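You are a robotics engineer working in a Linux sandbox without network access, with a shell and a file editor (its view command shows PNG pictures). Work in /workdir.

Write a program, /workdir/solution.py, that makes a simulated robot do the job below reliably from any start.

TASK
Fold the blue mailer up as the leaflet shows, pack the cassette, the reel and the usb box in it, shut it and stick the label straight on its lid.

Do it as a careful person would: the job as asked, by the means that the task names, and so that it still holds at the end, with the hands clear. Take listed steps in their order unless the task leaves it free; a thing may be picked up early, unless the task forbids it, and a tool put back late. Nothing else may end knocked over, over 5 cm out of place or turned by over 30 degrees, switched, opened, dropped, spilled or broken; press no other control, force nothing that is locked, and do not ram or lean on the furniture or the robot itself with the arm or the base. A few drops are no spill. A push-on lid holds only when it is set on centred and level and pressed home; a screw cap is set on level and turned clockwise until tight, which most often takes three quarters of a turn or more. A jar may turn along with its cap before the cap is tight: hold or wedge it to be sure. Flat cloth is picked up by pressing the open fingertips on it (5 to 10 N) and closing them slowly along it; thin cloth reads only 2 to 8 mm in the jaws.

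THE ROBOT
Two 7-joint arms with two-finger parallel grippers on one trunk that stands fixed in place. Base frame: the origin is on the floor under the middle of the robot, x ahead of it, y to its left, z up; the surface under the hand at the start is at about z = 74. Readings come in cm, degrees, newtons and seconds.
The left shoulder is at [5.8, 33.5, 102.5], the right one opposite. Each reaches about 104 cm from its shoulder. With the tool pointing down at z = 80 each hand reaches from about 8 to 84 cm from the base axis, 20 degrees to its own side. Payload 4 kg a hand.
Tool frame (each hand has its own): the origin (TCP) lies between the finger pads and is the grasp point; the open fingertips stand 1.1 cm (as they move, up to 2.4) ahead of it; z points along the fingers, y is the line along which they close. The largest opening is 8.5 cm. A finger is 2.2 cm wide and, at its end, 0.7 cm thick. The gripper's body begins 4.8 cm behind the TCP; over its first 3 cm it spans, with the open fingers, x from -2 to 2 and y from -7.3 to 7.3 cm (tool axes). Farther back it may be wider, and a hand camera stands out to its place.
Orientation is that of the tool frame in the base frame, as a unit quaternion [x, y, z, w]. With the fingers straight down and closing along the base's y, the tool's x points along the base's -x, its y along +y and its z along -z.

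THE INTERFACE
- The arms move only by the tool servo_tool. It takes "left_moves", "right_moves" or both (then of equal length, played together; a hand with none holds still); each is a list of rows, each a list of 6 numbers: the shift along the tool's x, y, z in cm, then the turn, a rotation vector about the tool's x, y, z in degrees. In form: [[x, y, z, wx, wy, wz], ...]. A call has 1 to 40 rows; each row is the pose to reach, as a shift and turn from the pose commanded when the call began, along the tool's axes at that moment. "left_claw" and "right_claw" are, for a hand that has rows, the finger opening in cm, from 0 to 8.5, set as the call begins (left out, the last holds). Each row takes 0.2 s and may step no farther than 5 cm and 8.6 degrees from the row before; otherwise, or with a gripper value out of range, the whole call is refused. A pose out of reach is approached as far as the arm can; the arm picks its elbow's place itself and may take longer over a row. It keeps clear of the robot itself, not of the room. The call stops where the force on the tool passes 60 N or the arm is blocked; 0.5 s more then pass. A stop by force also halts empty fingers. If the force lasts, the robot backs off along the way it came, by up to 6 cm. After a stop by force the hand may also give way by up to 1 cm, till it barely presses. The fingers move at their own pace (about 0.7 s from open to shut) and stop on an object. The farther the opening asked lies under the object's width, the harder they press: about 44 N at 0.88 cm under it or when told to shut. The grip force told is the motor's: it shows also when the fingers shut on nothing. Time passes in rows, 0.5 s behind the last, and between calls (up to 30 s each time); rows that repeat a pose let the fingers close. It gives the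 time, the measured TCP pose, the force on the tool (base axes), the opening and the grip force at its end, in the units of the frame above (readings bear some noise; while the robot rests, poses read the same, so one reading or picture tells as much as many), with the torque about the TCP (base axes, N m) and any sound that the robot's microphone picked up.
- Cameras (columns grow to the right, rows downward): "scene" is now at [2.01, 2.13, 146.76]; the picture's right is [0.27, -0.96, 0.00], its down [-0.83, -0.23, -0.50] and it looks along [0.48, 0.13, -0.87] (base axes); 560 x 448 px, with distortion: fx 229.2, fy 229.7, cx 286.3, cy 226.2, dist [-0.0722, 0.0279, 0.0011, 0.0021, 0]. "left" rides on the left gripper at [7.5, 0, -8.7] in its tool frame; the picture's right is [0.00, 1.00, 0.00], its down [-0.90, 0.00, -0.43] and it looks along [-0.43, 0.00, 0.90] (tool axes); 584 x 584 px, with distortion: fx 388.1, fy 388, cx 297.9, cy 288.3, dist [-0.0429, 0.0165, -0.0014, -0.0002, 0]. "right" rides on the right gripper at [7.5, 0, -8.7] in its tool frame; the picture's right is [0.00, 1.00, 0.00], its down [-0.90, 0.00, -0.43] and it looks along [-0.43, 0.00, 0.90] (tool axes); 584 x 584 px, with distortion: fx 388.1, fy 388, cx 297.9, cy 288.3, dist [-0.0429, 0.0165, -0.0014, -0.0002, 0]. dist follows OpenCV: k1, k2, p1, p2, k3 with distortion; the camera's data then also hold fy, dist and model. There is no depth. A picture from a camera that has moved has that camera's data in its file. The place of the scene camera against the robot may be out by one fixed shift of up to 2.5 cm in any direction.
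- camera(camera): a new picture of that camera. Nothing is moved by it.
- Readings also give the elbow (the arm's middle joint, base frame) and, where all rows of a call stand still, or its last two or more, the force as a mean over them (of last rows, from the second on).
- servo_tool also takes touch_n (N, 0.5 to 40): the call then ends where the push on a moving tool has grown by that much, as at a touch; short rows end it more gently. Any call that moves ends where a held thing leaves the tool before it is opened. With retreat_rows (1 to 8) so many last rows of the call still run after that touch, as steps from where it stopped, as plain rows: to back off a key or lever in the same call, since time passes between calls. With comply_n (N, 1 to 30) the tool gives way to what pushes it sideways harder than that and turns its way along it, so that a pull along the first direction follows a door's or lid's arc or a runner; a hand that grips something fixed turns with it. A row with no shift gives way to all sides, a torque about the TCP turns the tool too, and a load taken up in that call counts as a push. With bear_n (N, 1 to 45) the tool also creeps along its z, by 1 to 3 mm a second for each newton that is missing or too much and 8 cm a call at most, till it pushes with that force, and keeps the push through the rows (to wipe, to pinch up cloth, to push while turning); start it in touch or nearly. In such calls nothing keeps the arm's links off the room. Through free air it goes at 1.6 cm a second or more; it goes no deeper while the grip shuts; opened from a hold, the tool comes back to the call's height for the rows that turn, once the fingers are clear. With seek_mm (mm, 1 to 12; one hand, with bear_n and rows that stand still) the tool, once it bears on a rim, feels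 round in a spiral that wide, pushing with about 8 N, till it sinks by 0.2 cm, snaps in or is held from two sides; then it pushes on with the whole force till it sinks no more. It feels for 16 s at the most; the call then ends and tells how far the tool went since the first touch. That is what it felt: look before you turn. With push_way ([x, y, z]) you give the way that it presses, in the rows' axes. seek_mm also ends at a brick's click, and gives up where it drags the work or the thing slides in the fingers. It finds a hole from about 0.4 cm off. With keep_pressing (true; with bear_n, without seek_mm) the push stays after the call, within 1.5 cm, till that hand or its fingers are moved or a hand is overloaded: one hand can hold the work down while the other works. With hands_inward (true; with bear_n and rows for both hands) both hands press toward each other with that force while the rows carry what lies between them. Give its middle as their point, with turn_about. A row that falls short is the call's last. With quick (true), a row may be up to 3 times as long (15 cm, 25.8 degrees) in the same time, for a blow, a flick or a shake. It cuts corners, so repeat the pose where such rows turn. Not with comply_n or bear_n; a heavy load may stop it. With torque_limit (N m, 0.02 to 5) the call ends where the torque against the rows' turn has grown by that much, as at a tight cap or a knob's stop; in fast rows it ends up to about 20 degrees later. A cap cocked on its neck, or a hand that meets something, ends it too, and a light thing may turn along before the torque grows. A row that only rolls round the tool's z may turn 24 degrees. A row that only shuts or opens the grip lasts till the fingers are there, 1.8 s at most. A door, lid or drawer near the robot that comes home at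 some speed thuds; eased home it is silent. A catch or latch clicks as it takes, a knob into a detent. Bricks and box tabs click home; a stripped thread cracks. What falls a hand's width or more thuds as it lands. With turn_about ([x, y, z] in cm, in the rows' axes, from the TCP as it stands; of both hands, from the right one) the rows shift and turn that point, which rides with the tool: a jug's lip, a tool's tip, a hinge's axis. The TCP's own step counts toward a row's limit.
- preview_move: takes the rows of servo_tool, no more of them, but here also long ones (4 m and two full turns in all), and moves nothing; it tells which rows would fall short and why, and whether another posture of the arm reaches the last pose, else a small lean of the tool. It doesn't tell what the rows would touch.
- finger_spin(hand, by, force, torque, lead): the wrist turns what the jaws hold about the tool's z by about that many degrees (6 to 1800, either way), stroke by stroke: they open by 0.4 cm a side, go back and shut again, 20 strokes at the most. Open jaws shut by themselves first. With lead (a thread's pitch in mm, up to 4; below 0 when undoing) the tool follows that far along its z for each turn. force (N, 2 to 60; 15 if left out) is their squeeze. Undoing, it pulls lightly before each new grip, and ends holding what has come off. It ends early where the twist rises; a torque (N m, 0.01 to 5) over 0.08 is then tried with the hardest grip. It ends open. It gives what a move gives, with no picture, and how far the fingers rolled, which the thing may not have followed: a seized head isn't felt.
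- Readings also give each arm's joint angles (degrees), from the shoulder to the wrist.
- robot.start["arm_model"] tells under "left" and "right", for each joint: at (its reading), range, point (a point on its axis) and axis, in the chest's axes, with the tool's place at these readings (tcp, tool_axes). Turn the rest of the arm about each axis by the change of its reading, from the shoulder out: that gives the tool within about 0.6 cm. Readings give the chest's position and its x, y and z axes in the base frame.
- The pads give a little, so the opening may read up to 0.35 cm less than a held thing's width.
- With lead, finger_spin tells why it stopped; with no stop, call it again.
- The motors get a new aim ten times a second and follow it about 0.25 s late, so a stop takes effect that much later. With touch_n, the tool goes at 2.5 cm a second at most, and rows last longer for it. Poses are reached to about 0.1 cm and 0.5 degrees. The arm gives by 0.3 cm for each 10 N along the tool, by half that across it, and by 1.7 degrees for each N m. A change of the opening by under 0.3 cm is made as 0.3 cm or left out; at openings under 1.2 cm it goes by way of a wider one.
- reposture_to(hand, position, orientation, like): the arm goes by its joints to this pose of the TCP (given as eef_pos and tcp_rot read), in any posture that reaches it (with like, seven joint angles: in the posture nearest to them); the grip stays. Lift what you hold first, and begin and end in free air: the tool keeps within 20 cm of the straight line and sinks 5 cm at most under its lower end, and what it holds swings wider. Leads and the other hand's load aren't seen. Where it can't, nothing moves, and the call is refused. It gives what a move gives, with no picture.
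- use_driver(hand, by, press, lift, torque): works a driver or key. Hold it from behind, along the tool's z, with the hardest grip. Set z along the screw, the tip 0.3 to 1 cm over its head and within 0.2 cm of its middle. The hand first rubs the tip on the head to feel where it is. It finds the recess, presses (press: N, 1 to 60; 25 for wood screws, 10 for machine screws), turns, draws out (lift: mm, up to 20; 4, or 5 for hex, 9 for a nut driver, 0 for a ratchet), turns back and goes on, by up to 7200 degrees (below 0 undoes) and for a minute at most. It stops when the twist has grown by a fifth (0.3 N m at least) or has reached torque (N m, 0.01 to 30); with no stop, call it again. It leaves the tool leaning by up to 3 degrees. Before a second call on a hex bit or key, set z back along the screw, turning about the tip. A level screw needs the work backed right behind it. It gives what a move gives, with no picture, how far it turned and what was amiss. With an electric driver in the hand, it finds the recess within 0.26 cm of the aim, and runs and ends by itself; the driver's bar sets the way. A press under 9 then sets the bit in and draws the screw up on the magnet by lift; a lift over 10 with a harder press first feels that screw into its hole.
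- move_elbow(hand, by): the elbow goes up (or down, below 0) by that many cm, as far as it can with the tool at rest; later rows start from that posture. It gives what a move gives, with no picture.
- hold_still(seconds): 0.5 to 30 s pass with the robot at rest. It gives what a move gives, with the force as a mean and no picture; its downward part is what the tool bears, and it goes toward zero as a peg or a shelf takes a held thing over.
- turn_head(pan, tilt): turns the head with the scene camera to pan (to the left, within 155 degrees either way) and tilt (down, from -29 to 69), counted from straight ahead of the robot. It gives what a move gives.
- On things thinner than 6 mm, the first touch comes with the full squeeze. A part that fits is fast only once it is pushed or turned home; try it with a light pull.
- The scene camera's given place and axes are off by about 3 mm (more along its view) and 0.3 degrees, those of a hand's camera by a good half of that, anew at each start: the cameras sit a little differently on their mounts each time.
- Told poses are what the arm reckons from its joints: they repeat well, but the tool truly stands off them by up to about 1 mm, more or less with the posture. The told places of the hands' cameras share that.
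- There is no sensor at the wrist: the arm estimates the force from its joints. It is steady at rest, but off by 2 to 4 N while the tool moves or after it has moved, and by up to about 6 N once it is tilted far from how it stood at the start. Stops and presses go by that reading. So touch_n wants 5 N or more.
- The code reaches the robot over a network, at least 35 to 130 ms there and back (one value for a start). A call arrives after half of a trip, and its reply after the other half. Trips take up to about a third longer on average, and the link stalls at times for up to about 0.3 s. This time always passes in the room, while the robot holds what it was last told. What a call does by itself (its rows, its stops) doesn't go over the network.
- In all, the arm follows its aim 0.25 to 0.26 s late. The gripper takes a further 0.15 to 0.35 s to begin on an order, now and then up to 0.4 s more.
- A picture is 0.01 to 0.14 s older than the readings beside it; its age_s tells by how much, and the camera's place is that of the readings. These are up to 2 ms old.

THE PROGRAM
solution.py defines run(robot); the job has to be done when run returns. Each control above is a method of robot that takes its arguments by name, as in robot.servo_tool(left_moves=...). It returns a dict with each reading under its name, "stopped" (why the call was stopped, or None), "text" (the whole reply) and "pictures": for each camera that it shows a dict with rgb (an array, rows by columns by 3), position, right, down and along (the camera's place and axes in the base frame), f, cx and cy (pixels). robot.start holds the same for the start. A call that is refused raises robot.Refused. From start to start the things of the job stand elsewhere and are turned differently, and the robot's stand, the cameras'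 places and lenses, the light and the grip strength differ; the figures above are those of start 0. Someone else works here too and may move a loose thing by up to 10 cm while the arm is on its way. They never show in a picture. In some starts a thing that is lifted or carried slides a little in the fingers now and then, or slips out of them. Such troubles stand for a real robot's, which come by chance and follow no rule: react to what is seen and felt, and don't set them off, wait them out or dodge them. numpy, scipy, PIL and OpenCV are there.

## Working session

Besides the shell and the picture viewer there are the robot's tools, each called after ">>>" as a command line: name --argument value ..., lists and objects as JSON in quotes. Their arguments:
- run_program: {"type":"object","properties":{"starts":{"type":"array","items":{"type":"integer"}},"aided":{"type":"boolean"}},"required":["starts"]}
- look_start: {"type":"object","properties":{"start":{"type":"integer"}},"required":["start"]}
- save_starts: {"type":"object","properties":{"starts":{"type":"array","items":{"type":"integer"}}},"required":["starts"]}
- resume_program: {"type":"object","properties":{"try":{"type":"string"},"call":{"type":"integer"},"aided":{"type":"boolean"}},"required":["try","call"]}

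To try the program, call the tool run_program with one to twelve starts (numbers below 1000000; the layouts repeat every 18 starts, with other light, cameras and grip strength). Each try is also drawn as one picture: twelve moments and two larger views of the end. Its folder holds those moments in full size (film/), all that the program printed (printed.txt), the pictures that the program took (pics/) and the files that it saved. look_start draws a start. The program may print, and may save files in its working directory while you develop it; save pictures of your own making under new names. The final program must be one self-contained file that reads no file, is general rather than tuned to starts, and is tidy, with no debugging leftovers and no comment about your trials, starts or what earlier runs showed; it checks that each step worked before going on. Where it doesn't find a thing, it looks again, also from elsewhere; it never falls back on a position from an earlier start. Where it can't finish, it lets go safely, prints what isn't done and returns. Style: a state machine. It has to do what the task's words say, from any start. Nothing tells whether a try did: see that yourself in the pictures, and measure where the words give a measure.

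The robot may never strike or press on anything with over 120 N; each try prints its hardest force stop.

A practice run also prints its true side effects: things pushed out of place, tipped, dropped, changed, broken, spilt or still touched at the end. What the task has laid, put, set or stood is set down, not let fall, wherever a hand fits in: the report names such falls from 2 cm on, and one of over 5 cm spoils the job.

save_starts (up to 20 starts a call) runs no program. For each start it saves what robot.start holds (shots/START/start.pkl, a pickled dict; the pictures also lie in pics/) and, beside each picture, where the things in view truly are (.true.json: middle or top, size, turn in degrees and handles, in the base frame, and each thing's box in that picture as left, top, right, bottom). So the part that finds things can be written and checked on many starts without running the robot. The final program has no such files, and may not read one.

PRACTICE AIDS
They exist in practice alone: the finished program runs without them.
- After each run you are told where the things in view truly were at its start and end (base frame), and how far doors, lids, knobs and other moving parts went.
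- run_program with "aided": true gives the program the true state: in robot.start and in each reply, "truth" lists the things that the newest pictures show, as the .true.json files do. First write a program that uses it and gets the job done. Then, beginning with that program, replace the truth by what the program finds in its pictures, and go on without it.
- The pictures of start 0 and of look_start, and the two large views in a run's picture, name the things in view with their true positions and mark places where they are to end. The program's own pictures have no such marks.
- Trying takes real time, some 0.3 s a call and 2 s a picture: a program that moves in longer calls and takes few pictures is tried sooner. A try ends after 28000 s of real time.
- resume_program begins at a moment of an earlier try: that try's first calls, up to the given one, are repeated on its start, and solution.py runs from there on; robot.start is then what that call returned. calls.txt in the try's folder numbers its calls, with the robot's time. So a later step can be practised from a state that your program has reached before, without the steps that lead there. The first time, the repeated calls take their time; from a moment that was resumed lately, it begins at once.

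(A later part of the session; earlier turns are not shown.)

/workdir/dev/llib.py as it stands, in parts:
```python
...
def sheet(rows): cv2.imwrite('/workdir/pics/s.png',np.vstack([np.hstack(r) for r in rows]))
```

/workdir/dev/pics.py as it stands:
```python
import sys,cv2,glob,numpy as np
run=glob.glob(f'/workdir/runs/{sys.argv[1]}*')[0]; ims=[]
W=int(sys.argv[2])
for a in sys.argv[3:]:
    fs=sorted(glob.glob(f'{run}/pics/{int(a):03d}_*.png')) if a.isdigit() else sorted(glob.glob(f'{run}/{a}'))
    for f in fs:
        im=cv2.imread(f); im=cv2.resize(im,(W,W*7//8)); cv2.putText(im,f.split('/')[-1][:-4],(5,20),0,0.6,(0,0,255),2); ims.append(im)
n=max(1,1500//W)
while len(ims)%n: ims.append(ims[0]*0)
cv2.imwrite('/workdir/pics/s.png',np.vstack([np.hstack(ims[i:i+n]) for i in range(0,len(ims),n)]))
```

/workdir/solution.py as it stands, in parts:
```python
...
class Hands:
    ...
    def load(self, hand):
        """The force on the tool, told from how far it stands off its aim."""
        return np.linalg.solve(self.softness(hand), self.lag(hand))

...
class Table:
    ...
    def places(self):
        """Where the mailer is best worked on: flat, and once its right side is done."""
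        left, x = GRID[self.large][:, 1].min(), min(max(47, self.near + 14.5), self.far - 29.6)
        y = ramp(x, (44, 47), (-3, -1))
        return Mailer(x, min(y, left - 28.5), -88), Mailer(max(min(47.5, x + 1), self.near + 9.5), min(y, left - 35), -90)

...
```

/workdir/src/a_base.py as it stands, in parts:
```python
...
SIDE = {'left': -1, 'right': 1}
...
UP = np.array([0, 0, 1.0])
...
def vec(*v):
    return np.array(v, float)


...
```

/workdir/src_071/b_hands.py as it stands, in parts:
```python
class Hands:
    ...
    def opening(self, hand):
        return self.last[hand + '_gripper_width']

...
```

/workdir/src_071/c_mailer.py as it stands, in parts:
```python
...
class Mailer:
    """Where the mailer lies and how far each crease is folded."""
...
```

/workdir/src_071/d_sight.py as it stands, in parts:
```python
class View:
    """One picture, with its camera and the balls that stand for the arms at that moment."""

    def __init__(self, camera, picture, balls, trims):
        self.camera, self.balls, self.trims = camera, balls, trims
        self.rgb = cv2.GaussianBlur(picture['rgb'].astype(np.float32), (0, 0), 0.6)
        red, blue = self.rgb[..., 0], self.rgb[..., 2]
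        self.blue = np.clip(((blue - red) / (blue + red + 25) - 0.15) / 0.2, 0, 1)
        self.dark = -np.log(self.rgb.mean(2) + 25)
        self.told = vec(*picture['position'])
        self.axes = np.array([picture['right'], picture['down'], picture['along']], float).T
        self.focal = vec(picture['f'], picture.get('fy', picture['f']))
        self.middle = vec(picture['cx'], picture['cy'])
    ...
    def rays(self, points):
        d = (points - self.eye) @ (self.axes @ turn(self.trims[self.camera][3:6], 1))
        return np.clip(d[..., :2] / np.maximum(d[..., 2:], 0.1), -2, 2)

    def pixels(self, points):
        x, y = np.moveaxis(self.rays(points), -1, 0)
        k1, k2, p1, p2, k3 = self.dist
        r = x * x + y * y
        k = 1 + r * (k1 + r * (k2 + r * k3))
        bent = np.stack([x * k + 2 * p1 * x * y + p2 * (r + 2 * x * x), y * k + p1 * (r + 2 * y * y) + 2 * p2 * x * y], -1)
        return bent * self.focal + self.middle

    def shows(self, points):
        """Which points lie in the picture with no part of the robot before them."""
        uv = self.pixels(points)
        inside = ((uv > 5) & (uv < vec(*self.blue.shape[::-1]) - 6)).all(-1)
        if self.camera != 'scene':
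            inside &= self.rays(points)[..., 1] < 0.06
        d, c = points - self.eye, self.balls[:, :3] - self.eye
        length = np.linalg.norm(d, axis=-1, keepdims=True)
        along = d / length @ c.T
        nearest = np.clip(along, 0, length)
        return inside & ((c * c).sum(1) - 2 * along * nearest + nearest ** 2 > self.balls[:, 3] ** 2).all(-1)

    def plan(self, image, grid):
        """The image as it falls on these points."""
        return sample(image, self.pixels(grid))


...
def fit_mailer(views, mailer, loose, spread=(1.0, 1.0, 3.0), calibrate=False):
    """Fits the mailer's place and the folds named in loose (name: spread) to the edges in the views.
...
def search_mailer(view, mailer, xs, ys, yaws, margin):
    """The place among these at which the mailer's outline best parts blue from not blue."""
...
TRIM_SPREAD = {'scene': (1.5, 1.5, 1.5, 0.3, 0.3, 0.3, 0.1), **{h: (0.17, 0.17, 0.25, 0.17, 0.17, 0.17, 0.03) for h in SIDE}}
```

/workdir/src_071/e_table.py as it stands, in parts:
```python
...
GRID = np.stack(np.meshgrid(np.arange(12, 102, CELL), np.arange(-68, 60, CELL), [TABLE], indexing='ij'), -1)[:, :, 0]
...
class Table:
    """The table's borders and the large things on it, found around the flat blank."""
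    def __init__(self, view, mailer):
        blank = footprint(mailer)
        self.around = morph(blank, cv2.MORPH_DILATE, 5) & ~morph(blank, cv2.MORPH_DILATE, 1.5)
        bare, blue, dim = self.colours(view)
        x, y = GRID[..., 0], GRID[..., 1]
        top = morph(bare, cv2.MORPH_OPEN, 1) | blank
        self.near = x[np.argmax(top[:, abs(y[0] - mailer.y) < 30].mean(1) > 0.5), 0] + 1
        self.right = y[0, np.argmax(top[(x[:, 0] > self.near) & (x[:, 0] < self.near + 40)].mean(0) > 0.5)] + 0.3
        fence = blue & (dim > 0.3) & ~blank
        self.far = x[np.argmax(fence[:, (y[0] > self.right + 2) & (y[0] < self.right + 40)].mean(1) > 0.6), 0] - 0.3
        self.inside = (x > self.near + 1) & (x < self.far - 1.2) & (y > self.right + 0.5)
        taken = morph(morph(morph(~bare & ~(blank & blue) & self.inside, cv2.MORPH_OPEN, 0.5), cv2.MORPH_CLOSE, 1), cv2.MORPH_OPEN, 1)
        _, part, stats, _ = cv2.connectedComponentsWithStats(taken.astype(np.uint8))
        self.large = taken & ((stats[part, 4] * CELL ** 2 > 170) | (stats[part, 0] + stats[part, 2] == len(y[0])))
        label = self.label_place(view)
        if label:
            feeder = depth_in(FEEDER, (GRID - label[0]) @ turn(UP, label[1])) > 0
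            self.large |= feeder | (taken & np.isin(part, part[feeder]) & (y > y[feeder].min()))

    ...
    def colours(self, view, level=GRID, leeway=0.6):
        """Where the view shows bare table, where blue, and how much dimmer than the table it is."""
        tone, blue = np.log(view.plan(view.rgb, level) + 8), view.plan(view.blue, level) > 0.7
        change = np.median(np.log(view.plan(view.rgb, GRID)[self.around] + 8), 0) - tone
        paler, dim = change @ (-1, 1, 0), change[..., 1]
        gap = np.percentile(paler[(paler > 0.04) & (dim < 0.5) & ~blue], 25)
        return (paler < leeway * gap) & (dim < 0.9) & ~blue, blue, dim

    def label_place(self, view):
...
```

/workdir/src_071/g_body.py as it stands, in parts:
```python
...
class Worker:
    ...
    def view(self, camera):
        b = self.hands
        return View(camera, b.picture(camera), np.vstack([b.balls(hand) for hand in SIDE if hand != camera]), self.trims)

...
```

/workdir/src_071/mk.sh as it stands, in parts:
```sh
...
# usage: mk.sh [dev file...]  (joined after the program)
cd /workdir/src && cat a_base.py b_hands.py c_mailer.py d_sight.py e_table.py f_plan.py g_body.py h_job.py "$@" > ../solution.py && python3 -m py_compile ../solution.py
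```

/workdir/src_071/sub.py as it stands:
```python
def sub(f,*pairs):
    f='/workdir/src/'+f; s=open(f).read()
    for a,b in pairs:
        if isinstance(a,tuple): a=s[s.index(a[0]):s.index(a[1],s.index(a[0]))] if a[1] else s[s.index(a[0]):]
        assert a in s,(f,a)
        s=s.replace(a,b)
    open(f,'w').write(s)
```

View /workdir/pics/s.png

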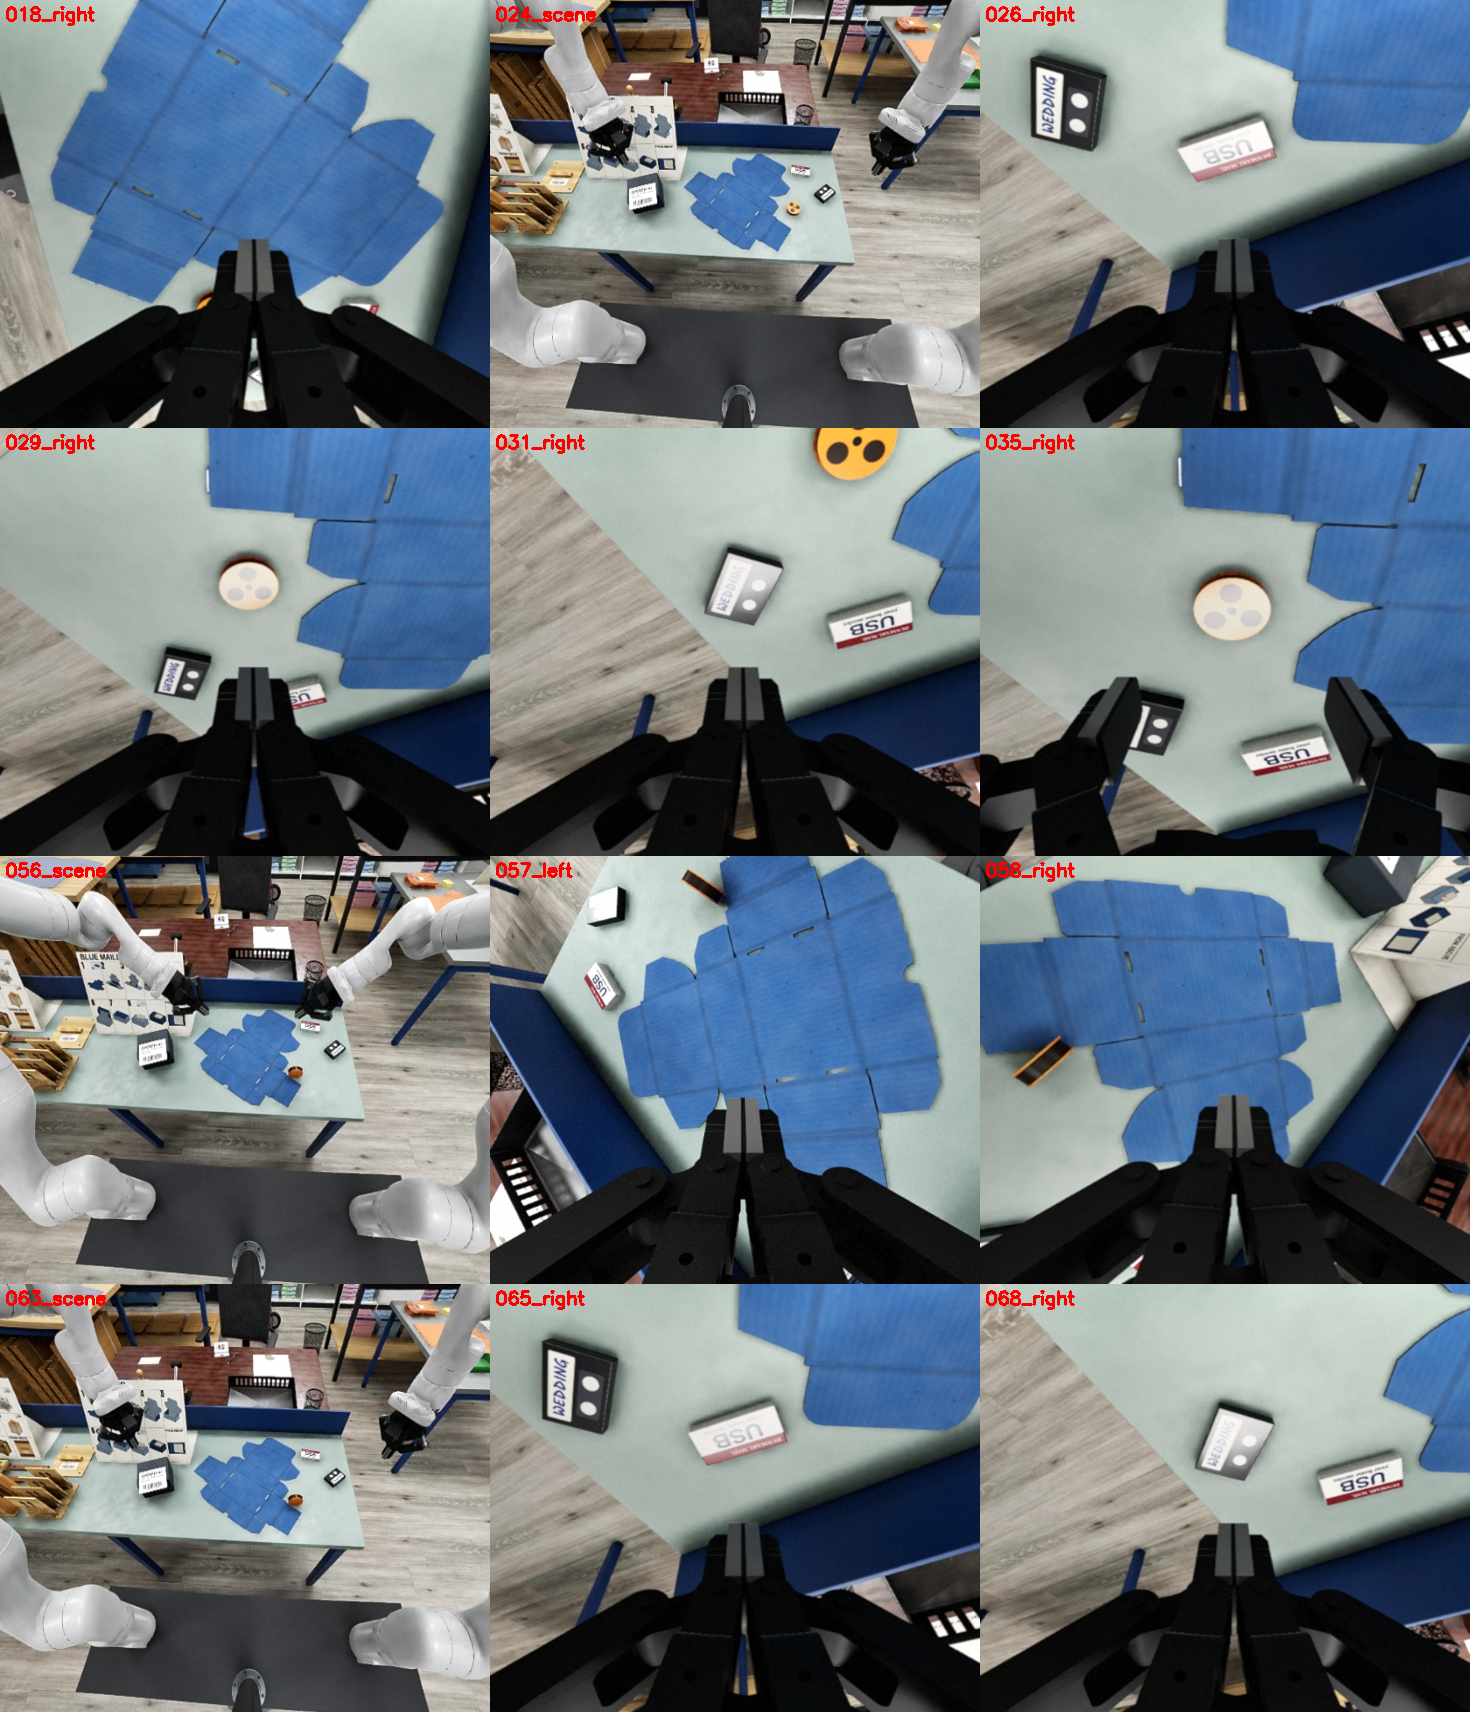

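```bash
cd /workdir; ls runs/073_start212/pics | grep png | sed -n 19,34p | tr '\n' ' '; echo; ls runs/073_start223/pics | grep png | awk -F_ '$1>=195 && $1<=290' | tr '\n' ' '; python3 dev/pics.py 073_start212 370 70 76 79 81 83 89 91 94; cp pics/s.png pics/s1.png; python3 dev/pics.py 073_start223 370 $(ls runs/073_start223/pics | grep png | awk -F_ '$1>=222 && $1<=262' | cut -c1-3); python3 -c "
import cv2,numpy as np
a,b=cv2.imread('/workdir/pics/s1.png'),cv2.imread('/workdir/pics/s.png'); cv2.imwrite('/workdir/pics/s.png',np.vstack([a,b]))"; grep -n -i "cassette\|reel\|usb" runs/073_start223/*.txt | head
```

```text
068_right.png 070_right.png 073_right.png 080_scene.png 083_right.png 086_right.png 088_right.png 091_right.png 098_scene.png 100_right.png 102_right.png 105_right.png 112_scene.png 115_right.png 118_right.png 120_right.png 
212_scene.png 213_left.png 214_right.png 218_scene.png 220_right.png 222_right.png 224_right.png 226_right.png 228_right.png 235_scene.png 238_right.png 240_right.png 242_right.png 244_right.png 246_right.png 249_right.png 251_right.png 253_right.png 264_scene.png 265_left.png 266_right.png 274_scene.png 275_left.png 276_right.png runs/073_start223/printed.txt:2:Trying to pack the cassette, the reel and the usb box: the cassette lies out of the fingers' reach
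runs/073_start223/printed.txt:3:Trying to pack the cassette, the reel and the usb box: the cassette had to be drawn clear first
runs/073_start223/printed.txt:4:Not done: could not pack the cassette, the reel and the usb box; the steps after it were left out.
```

View /workdir/pics/s.png

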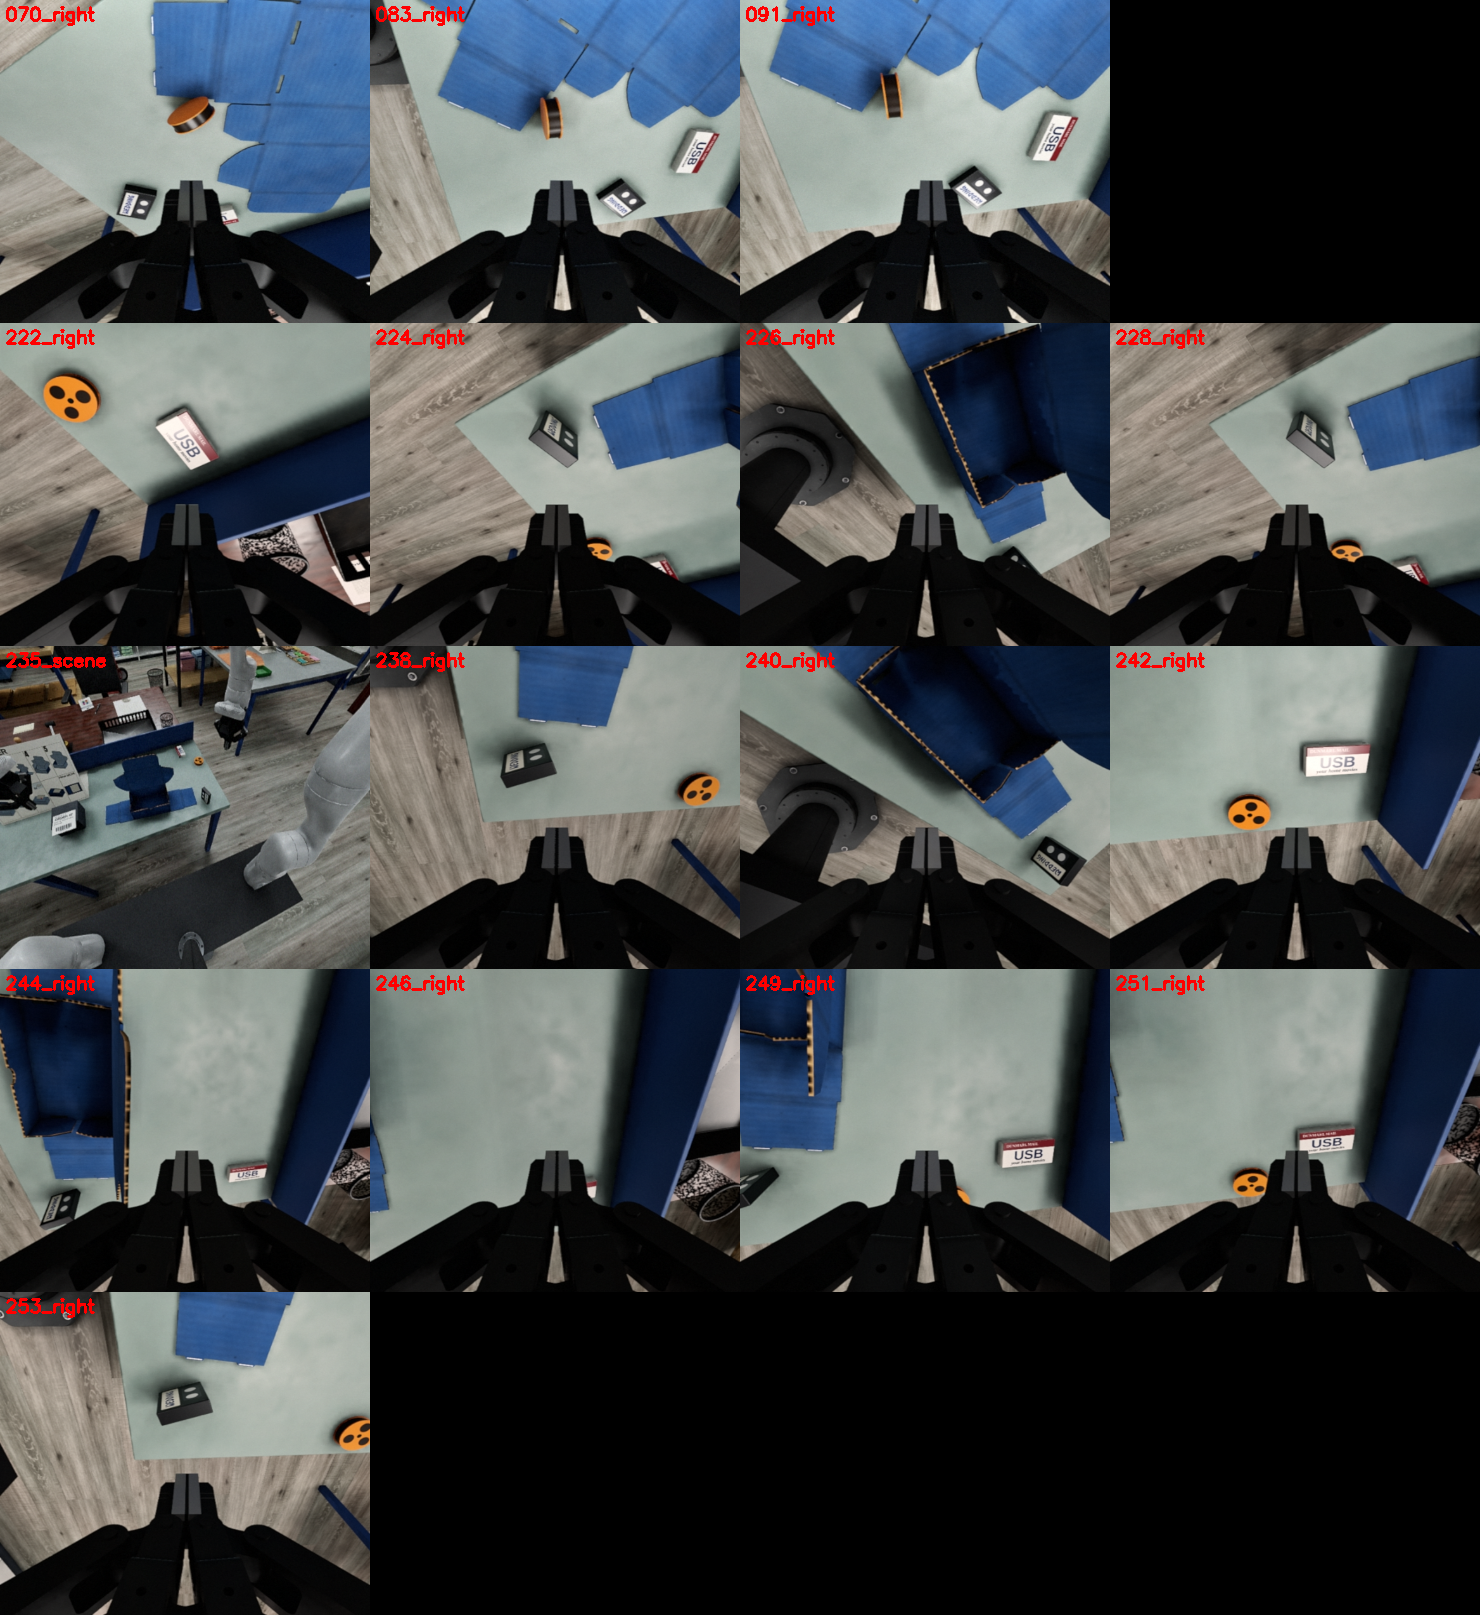

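```bash
cd /workdir; cat runs/073_start223/pics/224_right.json | head -c 700; echo; cat dev/llib.py | head -30; ls runs/073_start223/pics | grep png | head -12 | tr '\n' ' '; python3 - <<'P'
import pickle,glob,numpy as np,zlib,runpy
G=runpy.run_path('/workdir/solution.py')
for f in sorted(glob.glob('/workdir/runs/0[67]*/dev.pkl'))[-45:]:
    try: D=pickle.load(open(f,'rb'))
    except Exception as e: continue
    S=D['states']; g=lambda n,*a:[s for s in S if s['state'][:1+len(a)]==(n,*a) and s.get('mailer')]
    if not g('pack') or not g('pry_side','right'): continue
    t=G['Table'].__new__(G['Table']); t.__dict__.update(pickle.loads(zlib.decompress(g('pack')[0]['table']))); P=t.places()
    d=lambda s,p:'%5.1f %5.1f %5.1f'%(s['mailer'][0]-p.x,s['mailer'][1]-p.y,G['wrap'](s['mailer'][2]-p.yaw))
    print(f.split('/')[-2],'pry',d(g('pry_side','right')[0],P[0]),'| pack',d(g('pack')[0],P[1]),'| end',d(g('pack')[-1],P[1]),'| edge %.1f %.1f near %.1f far %.1f'%(P[0].y-t.right,P[1].y-t.right,P[0].x-t.near,t.far-P[0].x))
P
```

```text
{"position": [37.03, -21.36, 103.03], "right": [0.5012, 0.8637, -0.054], "down": [0.7351, -0.392, 0.553], "along": [0.4565, -0.317, -0.8314], "f": 388.1, "cx": 297.9, "cy": 288.3, "fy": 388.0, "dist": [-0.0429, 0.0165, -0.0014, -0.0002, 0], "model": "radial", "age_s": 0.026}
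import pickle, glob, time, sys, os, json
from PIL import Image
for f in ('a_base','b_hands','c_mailer','d_sight','e_table','f_plan'):
    exec(compile(open(f'/workdir/src/{f}.py').read(), f, 'exec'))
def short(n): return ''.join(w[0] for w in n.split()).upper() if ' ' in n else n
class Run:
    def __init__(s,name):
        s.dir=f'/workdir/runs/{name}'; s.name=name; s.d=pickle.load(open(s.dir+'/dev.pkl','rb')); s.v={r['call']:r for r in s.d['looks'] if r['kind']=='view'}
        s.files=dict(zip(sorted(s.v),[f[:-4] for f in sorted(glob.glob(s.dir+'/pics/*.png'),key=lambda f:int(os.path.basename(f).split('_')[0])) if not os.path.basename(f).startswith('000')]))
        s.looks={r['calls'][0]:r for r in s.d['looks'] if r['kind']=='look'}
    def view(s,call,trims=None):
        r=s.v[call]; f=s.files[call]; assert f.endswith(r['camera']),(call,f); pic=json.load(open(f+'.json')); pic['rgb']=np.array(Image.open(f+'.png').convert('RGB'))
        return View(r['camera'],pic,r['balls'],trims or r['trims'])
    def views(s,n): t=s.v[n]['trims']; return [s.view(c,t) for c in s.looks[n]['calls']]
def draw(view,M,zoom=1,reach=0.35,crop=0):
    im=cv2.resize(view.rgb[...,::-1].astype(np.uint8),None,fx=zoom,fy=zoom,interpolation=cv2.INTER_CUBIC); c=Contour(M,view); f,w=c.measure(reach)
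    for uv,r,ww,ff in zip(c.uv,c.rim,w,f):
        col=((0,255,0) if r else (0,255,255)) if ww>0.1 and abs(ff)<0.25 else ((0,0,255) if r else (255,0,255))
        cv2.circle(im,tuple(np.round(((uv+0.5)*zoom-0.5)*8).astype(int)),8,col,-1,cv2.LINE_AA,3)
    if crop:
        m=view.pixels(M.point(0,2,4))*zoom; im=cv2.getRectSubPix(im,crop,tuple(map(float,m)))
    return im
def sheet(rows): cv2.imwrite('/workdir/pics/s.png',np.vstack([np.hstack(r) for r in rows]))
000_left.png 000_right.png 000_scene.png 006_scene.png 008_left.png 011_left.png 015_right.png 017_right.png 023_scene.png 025_right.png 028_right.png 030_right.png 061_start64 pry  -0.4  -0.2  -5.9 | pack   0.1  -0.1   0.2 | end   0.1   0.2   0.2 | edge 37.2 30.7 near 14.5 far 36.7
067_start72 pry  -0.8  -0.5  -7.1 | pack  -0.4  -0.5   0.3 | end  -0.4  -0.5   0.4 | edge 32.2 25.7 near 18.5 far 32.2
067_start73 pry  -0.1  -0.4 -12.3 | pack  -0.8  -0.4   0.4 | end  -0.8  -0.1   0.3 | edge 35.2 28.7 near 18.5 far 32.2
067_start75 pry   0.4  -0.3  -6.5 | pack  -0.5  -0.3  -0.2 | end  -0.5   0.0  -0.3 | edge 36.7 30.2 near 14.5 far 36.7
067_start76 pry  -0.1   0.4  -6.5 | pack  -0.8   0.2   0.7 | end  -0.8   0.2   0.7 | edge 36.2 29.7 near 21.1 far 29.6
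067_start77 pry   1.2  -0.4  -6.9 | pack  -0.7  -0.4   0.2 | end  -0.7  -0.1   0.2 | edge 35.7 29.2 near 14.5 far 36.2
067_start78 pry  -0.1  -0.4  -7.9 | pack  -1.7  -0.6  -6.4 | end  -1.6  -0.3  -6.5 | edge 32.2 32.2 near 14.5 far 36.7
067_start81 pry   0.8  -0.3  -7.0 | pack  -0.5  -0.7  -1.6 | end  -0.5  -0.3  -1.8 | edge 36.2 29.7 near 14.5 far 36.7
067_start83 pry  -0.6   0.1  -6.4 | pack  -0.8  -0.0   0.8 | end  -0.8   0.3   0.8 | edge 37.2 30.7 near 14.5 far 36.7
067_start84 pry   0.6   0.5  -1.2 | pack  -1.5   0.5   0.1 | end  -1.5   0.8  -0.0 | edge 30.6 30.6 near 20.6 far 29.6
067_start86 pry   1.2  -0.2 -11.6 | pack  -0.4  -0.1  -0.1 | end  -0.4   0.2  -0.2 | edge 37.2 31.2 near 14.5 far 36.2
067_start87 pry  -0.6  -0.2  -4.6 | pack  -0.8  -0.3   1.3 | end  -0.8   0.1   1.0 | edge 35.7 29.2 near 18.5 far 31.7
067_start89 pry   0.5  -0.0 -10.0 | pack  -0.5  -0.5  -0.2 | end  -0.4  -0.2  -0.3 | edge 30.2 23.7 near 14.5 far 36.2
069_start100 pry  -0.3   0.0  -8.9 | pack  -0.6  -0.1   0.4 | end  -0.5   0.2   0.3 | edge 38.7 32.2 near 14.5 far 36.7
069_start103 pry   0.2  -0.1  -6.3 | pack  -0.8  -0.2  -0.2 | end  -0.8   0.1  -0.3 | edge 33.7 27.2 near 14.5 far 36.7
069_start105 pry   0.1  -0.3  -3.6 | pack  -0.8  -0.1   0.2 | end  -0.8  -0.2   0.3 | edge 35.2 28.7 near 18.5 far 32.2
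069_start106 pry  -0.2  -0.0  -8.6 | pack  -0.7  -0.2   0.7 | end  -0.7   0.1   0.6 | edge 31.2 24.7 near 18.5 far 31.7
069_start72 pry  -0.6  -0.6  -4.9 | pack  -0.9  -0.3   0.8 | end  -1.0  -0.1   0.8 | edge 32.2 26.2 near 18.5 far 32.2
069_start73 pry  -0.6  -0.2  -7.9 | pack  -0.4  -0.2   0.4 | end  -0.4   0.1   0.3 | edge 35.2 28.7 near 18.5 far 31.7
069_start76 pry  -0.1   0.4  -6.4 | pack  -0.9   0.2   0.3 | end  -0.8   0.5   0.2 | edge 36.2 29.7 near 21.1 far 29.6
069_start84 pry  -0.1  -0.0  -7.7 | pack  -2.3   0.3  -5.9 | end  -2.3   0.6  -6.1 | edge 30.6 30.6 near 20.6 far 29.6
069_start89 pry   1.2  -0.2  -8.7 | pack  -0.6  -0.1   0.1 | end  -0.5   0.1   0.0 | edge 30.2 23.7 near 14.5 far 35.7
069_start92 pry   0.4   0.4  -6.0 | pack  -0.8   0.2   0.7 | end  -0.8   0.5   0.6 | edge 34.2 27.7 near 20.1 far 29.6
069_start97 pry   0.0   0.1  -5.6 | pack  -0.8  -0.5  -0.4 | end  -0.8  -0.3  -0.5 | edge 37.2 32.2 near 14.5 far 36.7
070_start111 pry   0.4  -0.3  -7.4 | pack  -1.1  -0.4   0.8 | end  -1.0  -0.2   0.5 | edge 36.7 30.2 near 14.5 far 36.2
070_start113 pry   0.3  -0.5  -6.4 | pack  -0.7  -0.5   0.8 | end  -0.6  -0.1   0.6 | edge 35.7 29.2 near 14.5 far 35.7
070_start114 pry  -0.3  -0.4  -6.5 | pack  -2.0  -0.0  -5.5 | end  -2.0   0.2  -5.6 | edge 32.2 32.2 near 14.5 far 36.2
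070_start117 pry   0.6  -0.2  -5.9 | pack  -0.5  -0.0   0.5 | end  -0.5   0.2   0.4 | edge 36.2 29.7 near 14.5 far 36.7
070_start122 pry   0.8  -0.2  -9.5 | pack  -0.7   0.1   0.1 | end  -0.7   0.4   0.1 | edge 37.2 32.2 near 14.5 far 36.7
070_start73 pry  -0.3  -0.3 -11.2 | pack  -0.8  -0.1   0.8 | end  -0.8   0.2   0.7 | edge 35.2 28.7 near 18.5 far 32.2
070_start92 pry  -0.4   0.2  -7.5 | pack  -0.9  -0.0   0.9 | end  -0.8   0.3   0.8 | edge 34.2 27.7 near 20.1 far 29.6
070_start97 pry   0.0  -0.3  -7.8 | pack  -0.7  -0.6  -0.5 | end  -0.7  -0.3  -0.7 | edge 37.2 32.2 near 14.5 far 36.7
070_start98 pry  -0.6  -0.3  -7.5 | pack  -0.9  -0.3  -0.3 | end  -1.6   1.3  -4.1 | edge 30.6 25.7 near 21.1 far 29.6
```

```bash
cd /workdir; grep -l "held thing left" runs/0[5-7]*/log.txt | while read f; do grep -B1 "held thing left" $f | grep -A1 -B1 "pack:\|park:" | grep "held thing left" -B1 | cut -c1-190 | sed "s|^|$(echo $f | cut -d/ -f2) |"; done | head -40; cat runs/073*/printed.txt | cut -c1-150 | sort | uniq -c | sort -rn | head -20
```

```text
067_start73   342 782s take:1056<pack:1504 r[48.0,-35.4,76.7]F[-1,-3,-0]w5.28g21 |   
067_start73   343 784s pack:1508 r[48.0,-41.4,80.3]F[0,-2,-2]w4.75g0 |  cassette@48.5,-35.0,74.8,154.0t0 stopped in row 5 (right hand): the held thing left the tool; the commanded pose is now the measur
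067_start73 FAILED the right hand was stopped: stopped in row 5 (right hand): the held thing left the tool; the commanded pose is now the measured one
067_start73 --
067_start73   386 852s take:1056<pack:1504 r[71.0,-40.8,76.4]F[1,-2,0]w5.35g21 |   
067_start73   387 854s pack:1508 r[53.9,-42.6,81.2]F[-0,-2,1]w4.80g0 |  reel@59.9,-42.7,74.8,-149.0t0 stopped in row 10 (right hand): the held thing left the tool; the commanded pose is now the measured
067_start73 FAILED the right hand was stopped: stopped in row 10 (right hand): the held thing left the tool; the commanded pose is now the measured one
067_start76   32 62s take:1056<park:1223 r[57.0,-27.9,76.4]F[1,4,0]w5.34g19 |   
067_start76   33 64s park:1226<arrange:1200 r[60.3,-34.6,80.5]F[-2,3,-1]w4.80g0 |  reel@58.6,-31.1,74.8,-148.0t0 stopped in row 9 (right hand): the held thing left the tool; the commanded pose is now th
067_start76 FAILED the right hand was stopped: stopped in row 9 (right hand): the held thing left the tool; the commanded pose is now the measured one
067_start86   272 634s take:1056<pack:1504 r[40.9,-30.0,76.4]F[0,1,3]w5.40g25 |   
067_start86   273 636s pack:1508 r[47.0,-29.9,84.5]F[1,2,0]w4.88g0 |  reel@45.4,-30.0,74.8,79.0t0 stopped in row 8 (right hand): the held thing left the tool; the commanded pose is now the measured one 
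067_start86 FAILED the right hand was stopped: stopped in row 8 (right hand): the held thing left the tool; the commanded pose is now the measured one
069_start72   323 686s take:1100<pack:1572 r[72.5,-27.2,76.4]F[-1,0,0]w5.18g20 |  cassette@72.5,-27.2,74.8,-1.0t0  
069_start72   324 687s pack:1576 r[68.8,-29.4,80.3]F[2,2,1]w4.64g0 |  cassette@71.9,-27.1,74.8,-5.0t0 stopped in row 4 (right hand): the held thing left the tool; the commanded pose is now the measured 
069_start72 FAILED the right hand was stopped: stopped in row 4 (right hand): the held thing left the tool; the commanded pose is now the measured one
069_start73   304 688s take:1100<pack:1572 r[37.7,-42.5,76.4]F[0,-2,2]w5.21g20 |   
069_start73   305 690s pack:1576 r[38.4,-42.5,80.4]F[-1,-2,-0]w4.72g0 |  cassette@37.6,-42.7,74.8,-178.0t0 stopped in row 5 (right hand): the held thing left the tool; the commanded pose is now the meas
069_start73 FAILED the right hand was stopped: stopped in row 5 (right hand): the held thing left the tool; the commanded pose is now the measured one
069_start76   281 643s pack:1576 r[41.4,-40.6,81.1]F[-2,2,-1]w5.19g18 |  cassette@41.4,-40.6,79.5,-85.0t3  
069_start76   282 646s pack:1576 r[44.5,-31.9,85.6]F[0,2,-1]w4.72g0 |  cassette@44.8,-36.9,74.8,-2.0t0 stopped in row 13 (right hand): the held thing left the tool; the commanded pose is now the measure
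069_start76 FAILED the right hand was stopped: stopped in row 13 (right hand): the held thing left the tool; the commanded pose is now the measured one
070_start114   52 90s take:1129<park:1316 r[64.6,-19.7,76.5]F[0,2,-1]w4.16g10 |   
070_start114   53 92s park:1319<arrange:1282 r[64.6,-19.7,80.3]F[1,0,-0]w3.72g0 |  stopped in row 6 (right hand): the held thing left the tool; the commanded pose is now the measured one 
070_start114 FAILED the right hand was stopped: stopped in row 6 (right hand): the held thing left the tool; the commanded pose is now the measured one
070_start73   297 679s pack:1612 r[46.8,-39.8,86.0]F[-0,-2,-2]w4.12g15 |  UB@47.2,-40.0,84.1,-30.0t1  
070_start73   298 680s pack:1612 r[46.8,-30.6,85.6]F[0,-2,-0]w3.67g0 |  UB@47.1,-35.3,74.8,-23.0t0 stopped in row 4 (right hand): the held thing left the tool; the commanded pose is now the measured one
070_start73 FAILED the right hand was stopped: stopped in row 4 (right hand): the held thing left the tool; the commanded pose is now the measured one
      4 Trying to get a side wall off the table: the right hand was stopped: stopped in row 2 (right hand): the force on the tool changed by as much as was as
      3 Trying to get a side wall off the table: the right hand was stopped: stopped in row 3 (right hand): the force on the tool changed by as much as was as
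      2 Trying to pack the cassette, the reel and the usb box: the right hand was stopped: stopped in row 13 (right hand): the held thing left the tool; the c
      1 Trying to shut the lid with its flaps inside: the left hand was stopped: stopped in row 24 (left hand): the arm was blocked; the commanded pose is now
      1 Trying to pack the cassette, the reel and the usb box: the right hand was stopped: stopped in row 23 (right hand): the held thing left the tool; the c
      1 Trying to pack the cassette, the reel and the usb box: the cassette lies out of the fingers' reach
      1 Trying to pack the cassette, the reel and the usb box: the cassette had to be drawn clear first
      1 Trying to get a side wall off the table: the right hand was stopped: stopped in row 5 (right hand): the force on the tool changed by as much as was as
      1 Trying to clear the items away and turn the blank square to the robot: the right hand was stopped: stopped in row 13 (right hand): the held thing left
      1 Trying to clear the items away and turn the blank square to the robot: the reel slipped out of the fingers
      1 Trying to clear the items away and turn the blank square to the robot: the fingers did not get the usb box
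      1 Trying to clear the items away and turn the blank square to the robot: the fingers did not get the reel
      1 Not done: could not shut the lid with its flaps inside; the steps after it were left out.
      1 Not done: could not pack the cassette, the reel and the usb box; the steps after it were left out.
      1 Not done: could not get a side wall off the table; the steps after it were left out.
      1 Not done: could not clear the items away and turn the blank square to the robot; the steps after it were left out.
```

```bash
cd /workdir; cp -r src src_073; cat > dev/ulib.py <<'P'
"""Vision on the pictures of an unaided run."""
import sys; sys.path.insert(0,'/workdir/dev')
exec(open('/workdir/dev/llib.py').read())
class U:
    def __init__(s,name):
        s.dir=glob.glob(f'/workdir/runs/{name}*')[0]; s.trims={c:np.zeros(7) for c in TRIM_SPREAD}
        s.files=[f[:-4] for f in sorted(glob.glob(s.dir+'/pics/*.png'),key=lambda f:int(os.path.basename(f).split('_')[0])) if not os.path.basename(f).startswith('000')]
    def load(s,f):
        pic=json.load(open(f+'.json')); pic['rgb']=np.array(Image.open(f+'.png').convert('RGB'))
        v=View(f.split('_')[-1],pic,np.array([[0,0,0,.1]]),s.trims,0); v.name=os.path.basename(f); return v
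    def __call__(s,n): return s.load([f for f in s.files if int(os.path.basename(f).split('_')[0])==n][0])
    def survey(s):
        scene,*views=map(s.load,s.files[:5])
        M = search_mailer(scene, Mailer(50, 0, 0), np.arange(26, 76, 2.0), np.arange(-36, 32, 2.0), range(0, 360, 8), 1.6)
        M = search_mailer(scene, M, M.x + np.arange(-2, 2.1, 0.5), M.y + np.arange(-2, 2.1, 0.5), M.yaw + np.arange(-6, 7, 2), 0.6)
        rough, _ = fit_mailer([scene], M, {})
        M = search_mailer(views[0], rough, rough.x + np.arange(-4, 4.1, 0.5), rough.y + np.arange(-4, 4.1, 0.5), [rough.yaw], 0.6)
        M, _ = fit_mailer(views, M, {})
        s.trims['scene'][:3] += scene.axes.T @ vec(M.x - rough.x, M.y - rough.y, 0)
        for _ in range(2): M, share = fit_mailer([scene] + views, M, {}, calibrate=True)
        s.M,s.table=M,Table(scene,M); return s
P
cd src; cat > /tmp/e.py <<'P'
from sub import sub
sub('d_sight.py',
 ('''    """One picture, with its camera and the balls that stand for the arms at that moment."""

    def __init__(self, camera, picture, balls, trims):
        self.camera, self.balls, self.trims = camera, balls, trims''',
  '''    """One picture, with its camera, the balls that stand for the arms at that moment and the opening of the camera's own hand."""

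    def __init__(self, camera, picture, balls, trims, opening):
        self.camera, self.balls, self.trims, self.opening = camera, balls, trims, opening'''),
 ('''            inside &= self.rays(points)[..., 1] < 0.06
''','''            x, y = np.moveaxis(self.rays(points), -1, 0)
            inside &= (y < 0.06) | (y < 0.5) & (abs(x) < self.opening / 25 - 0.02)
'''))
sub('e_table.py',
 ('''        bare, blue, dim = self.colours(view)
        x, y = GRID''','''        self.tint = None
        bare, blue, dim = self.colours(view)
        x, y = GRID'''),
 ('''        change = np.median(np.log(view.plan(view.rgb, GRID)[self.around] + 8), 0) - tone
        paler, dim = change @ (-1, 1, 0), change[..., 1]
        gap = np.percentile(paler[(paler > 0.04) & (dim < 0.5) & ~blue], 25)
        return (paler < leeway * gap) & (dim < 0.9) & ~blue, blue, dim
''','''        ground = self.around if view.camera == 'scene' else self.inside & view.shows(GRID) & (view.plan(view.blue, GRID) < 0.3)
        change = np.median(np.log(view.plan(view.rgb, GRID)[ground] + 8), 0) - tone
        paler, dim = change @ (-1, 1, 0), change[..., 1]
        if view.camera == 'scene':
            self.tint = np.percentile(paler[(paler > 0.04) & (dim < 0.5) & ~blue], 25)
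        return (paler < leeway * self.tint) & (dim < 0.9) & ~blue, blue, dim
'''))
sub('g_body.py',("if hand != camera]), self.trims)","if hand != camera]), self.trims, b.opening(camera) if camera in SIDE else 0)"))
P
PYTHONPATH=. python3 /tmp/e.py; cd ..; sed -i "s/r\['balls'\],trims or r\['trims'\])/r['balls'],trims or r['trims'],r.get('opening',0))/" dev/llib.py
cat > /tmp/st.py <<'P'
exec(open('/workdir/dev/ulib.py').read())
rows=[]
for run,ns in (('073_start212',(65,68,70,73,83,86,88,91)),('073_start223',(220,222,224,226,228,238,240,242,244,246,249,251,253))):
    u=U(run).survey(); t=u.table; print(t.tint,t.near,t.right,t.far)
    views=[u(n) for n in ns]; row=[]
    for z in 0.8,2.6,3.6:
        level=GRID+z*UP; odd=np.zeros(GRID.shape[:2]); free=odd.copy()
        for v in views:
            bare,blue,dim=t.colours(v,level); sh=v.shows(level)
            odd+=sh&~bare&~blue; free+=sh&bare
        im=np.dstack([free*40,(odd>=2)*(free==0)*255,odd*40]).clip(0,255).astype(np.uint8); im[~t.inside]//=3
        row.append(cv2.resize(im[20:150,30:150][::-1,::-1],None,fx=4,fy=4,interpolation=0))
    rows.append(row)
sheet(rows)
P
python3 /tmp/st.py
```

```text
0.08701515197753906 33.0 -38.2 84.2
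0.12088882923126221 38.0 -38.2 89.2
```

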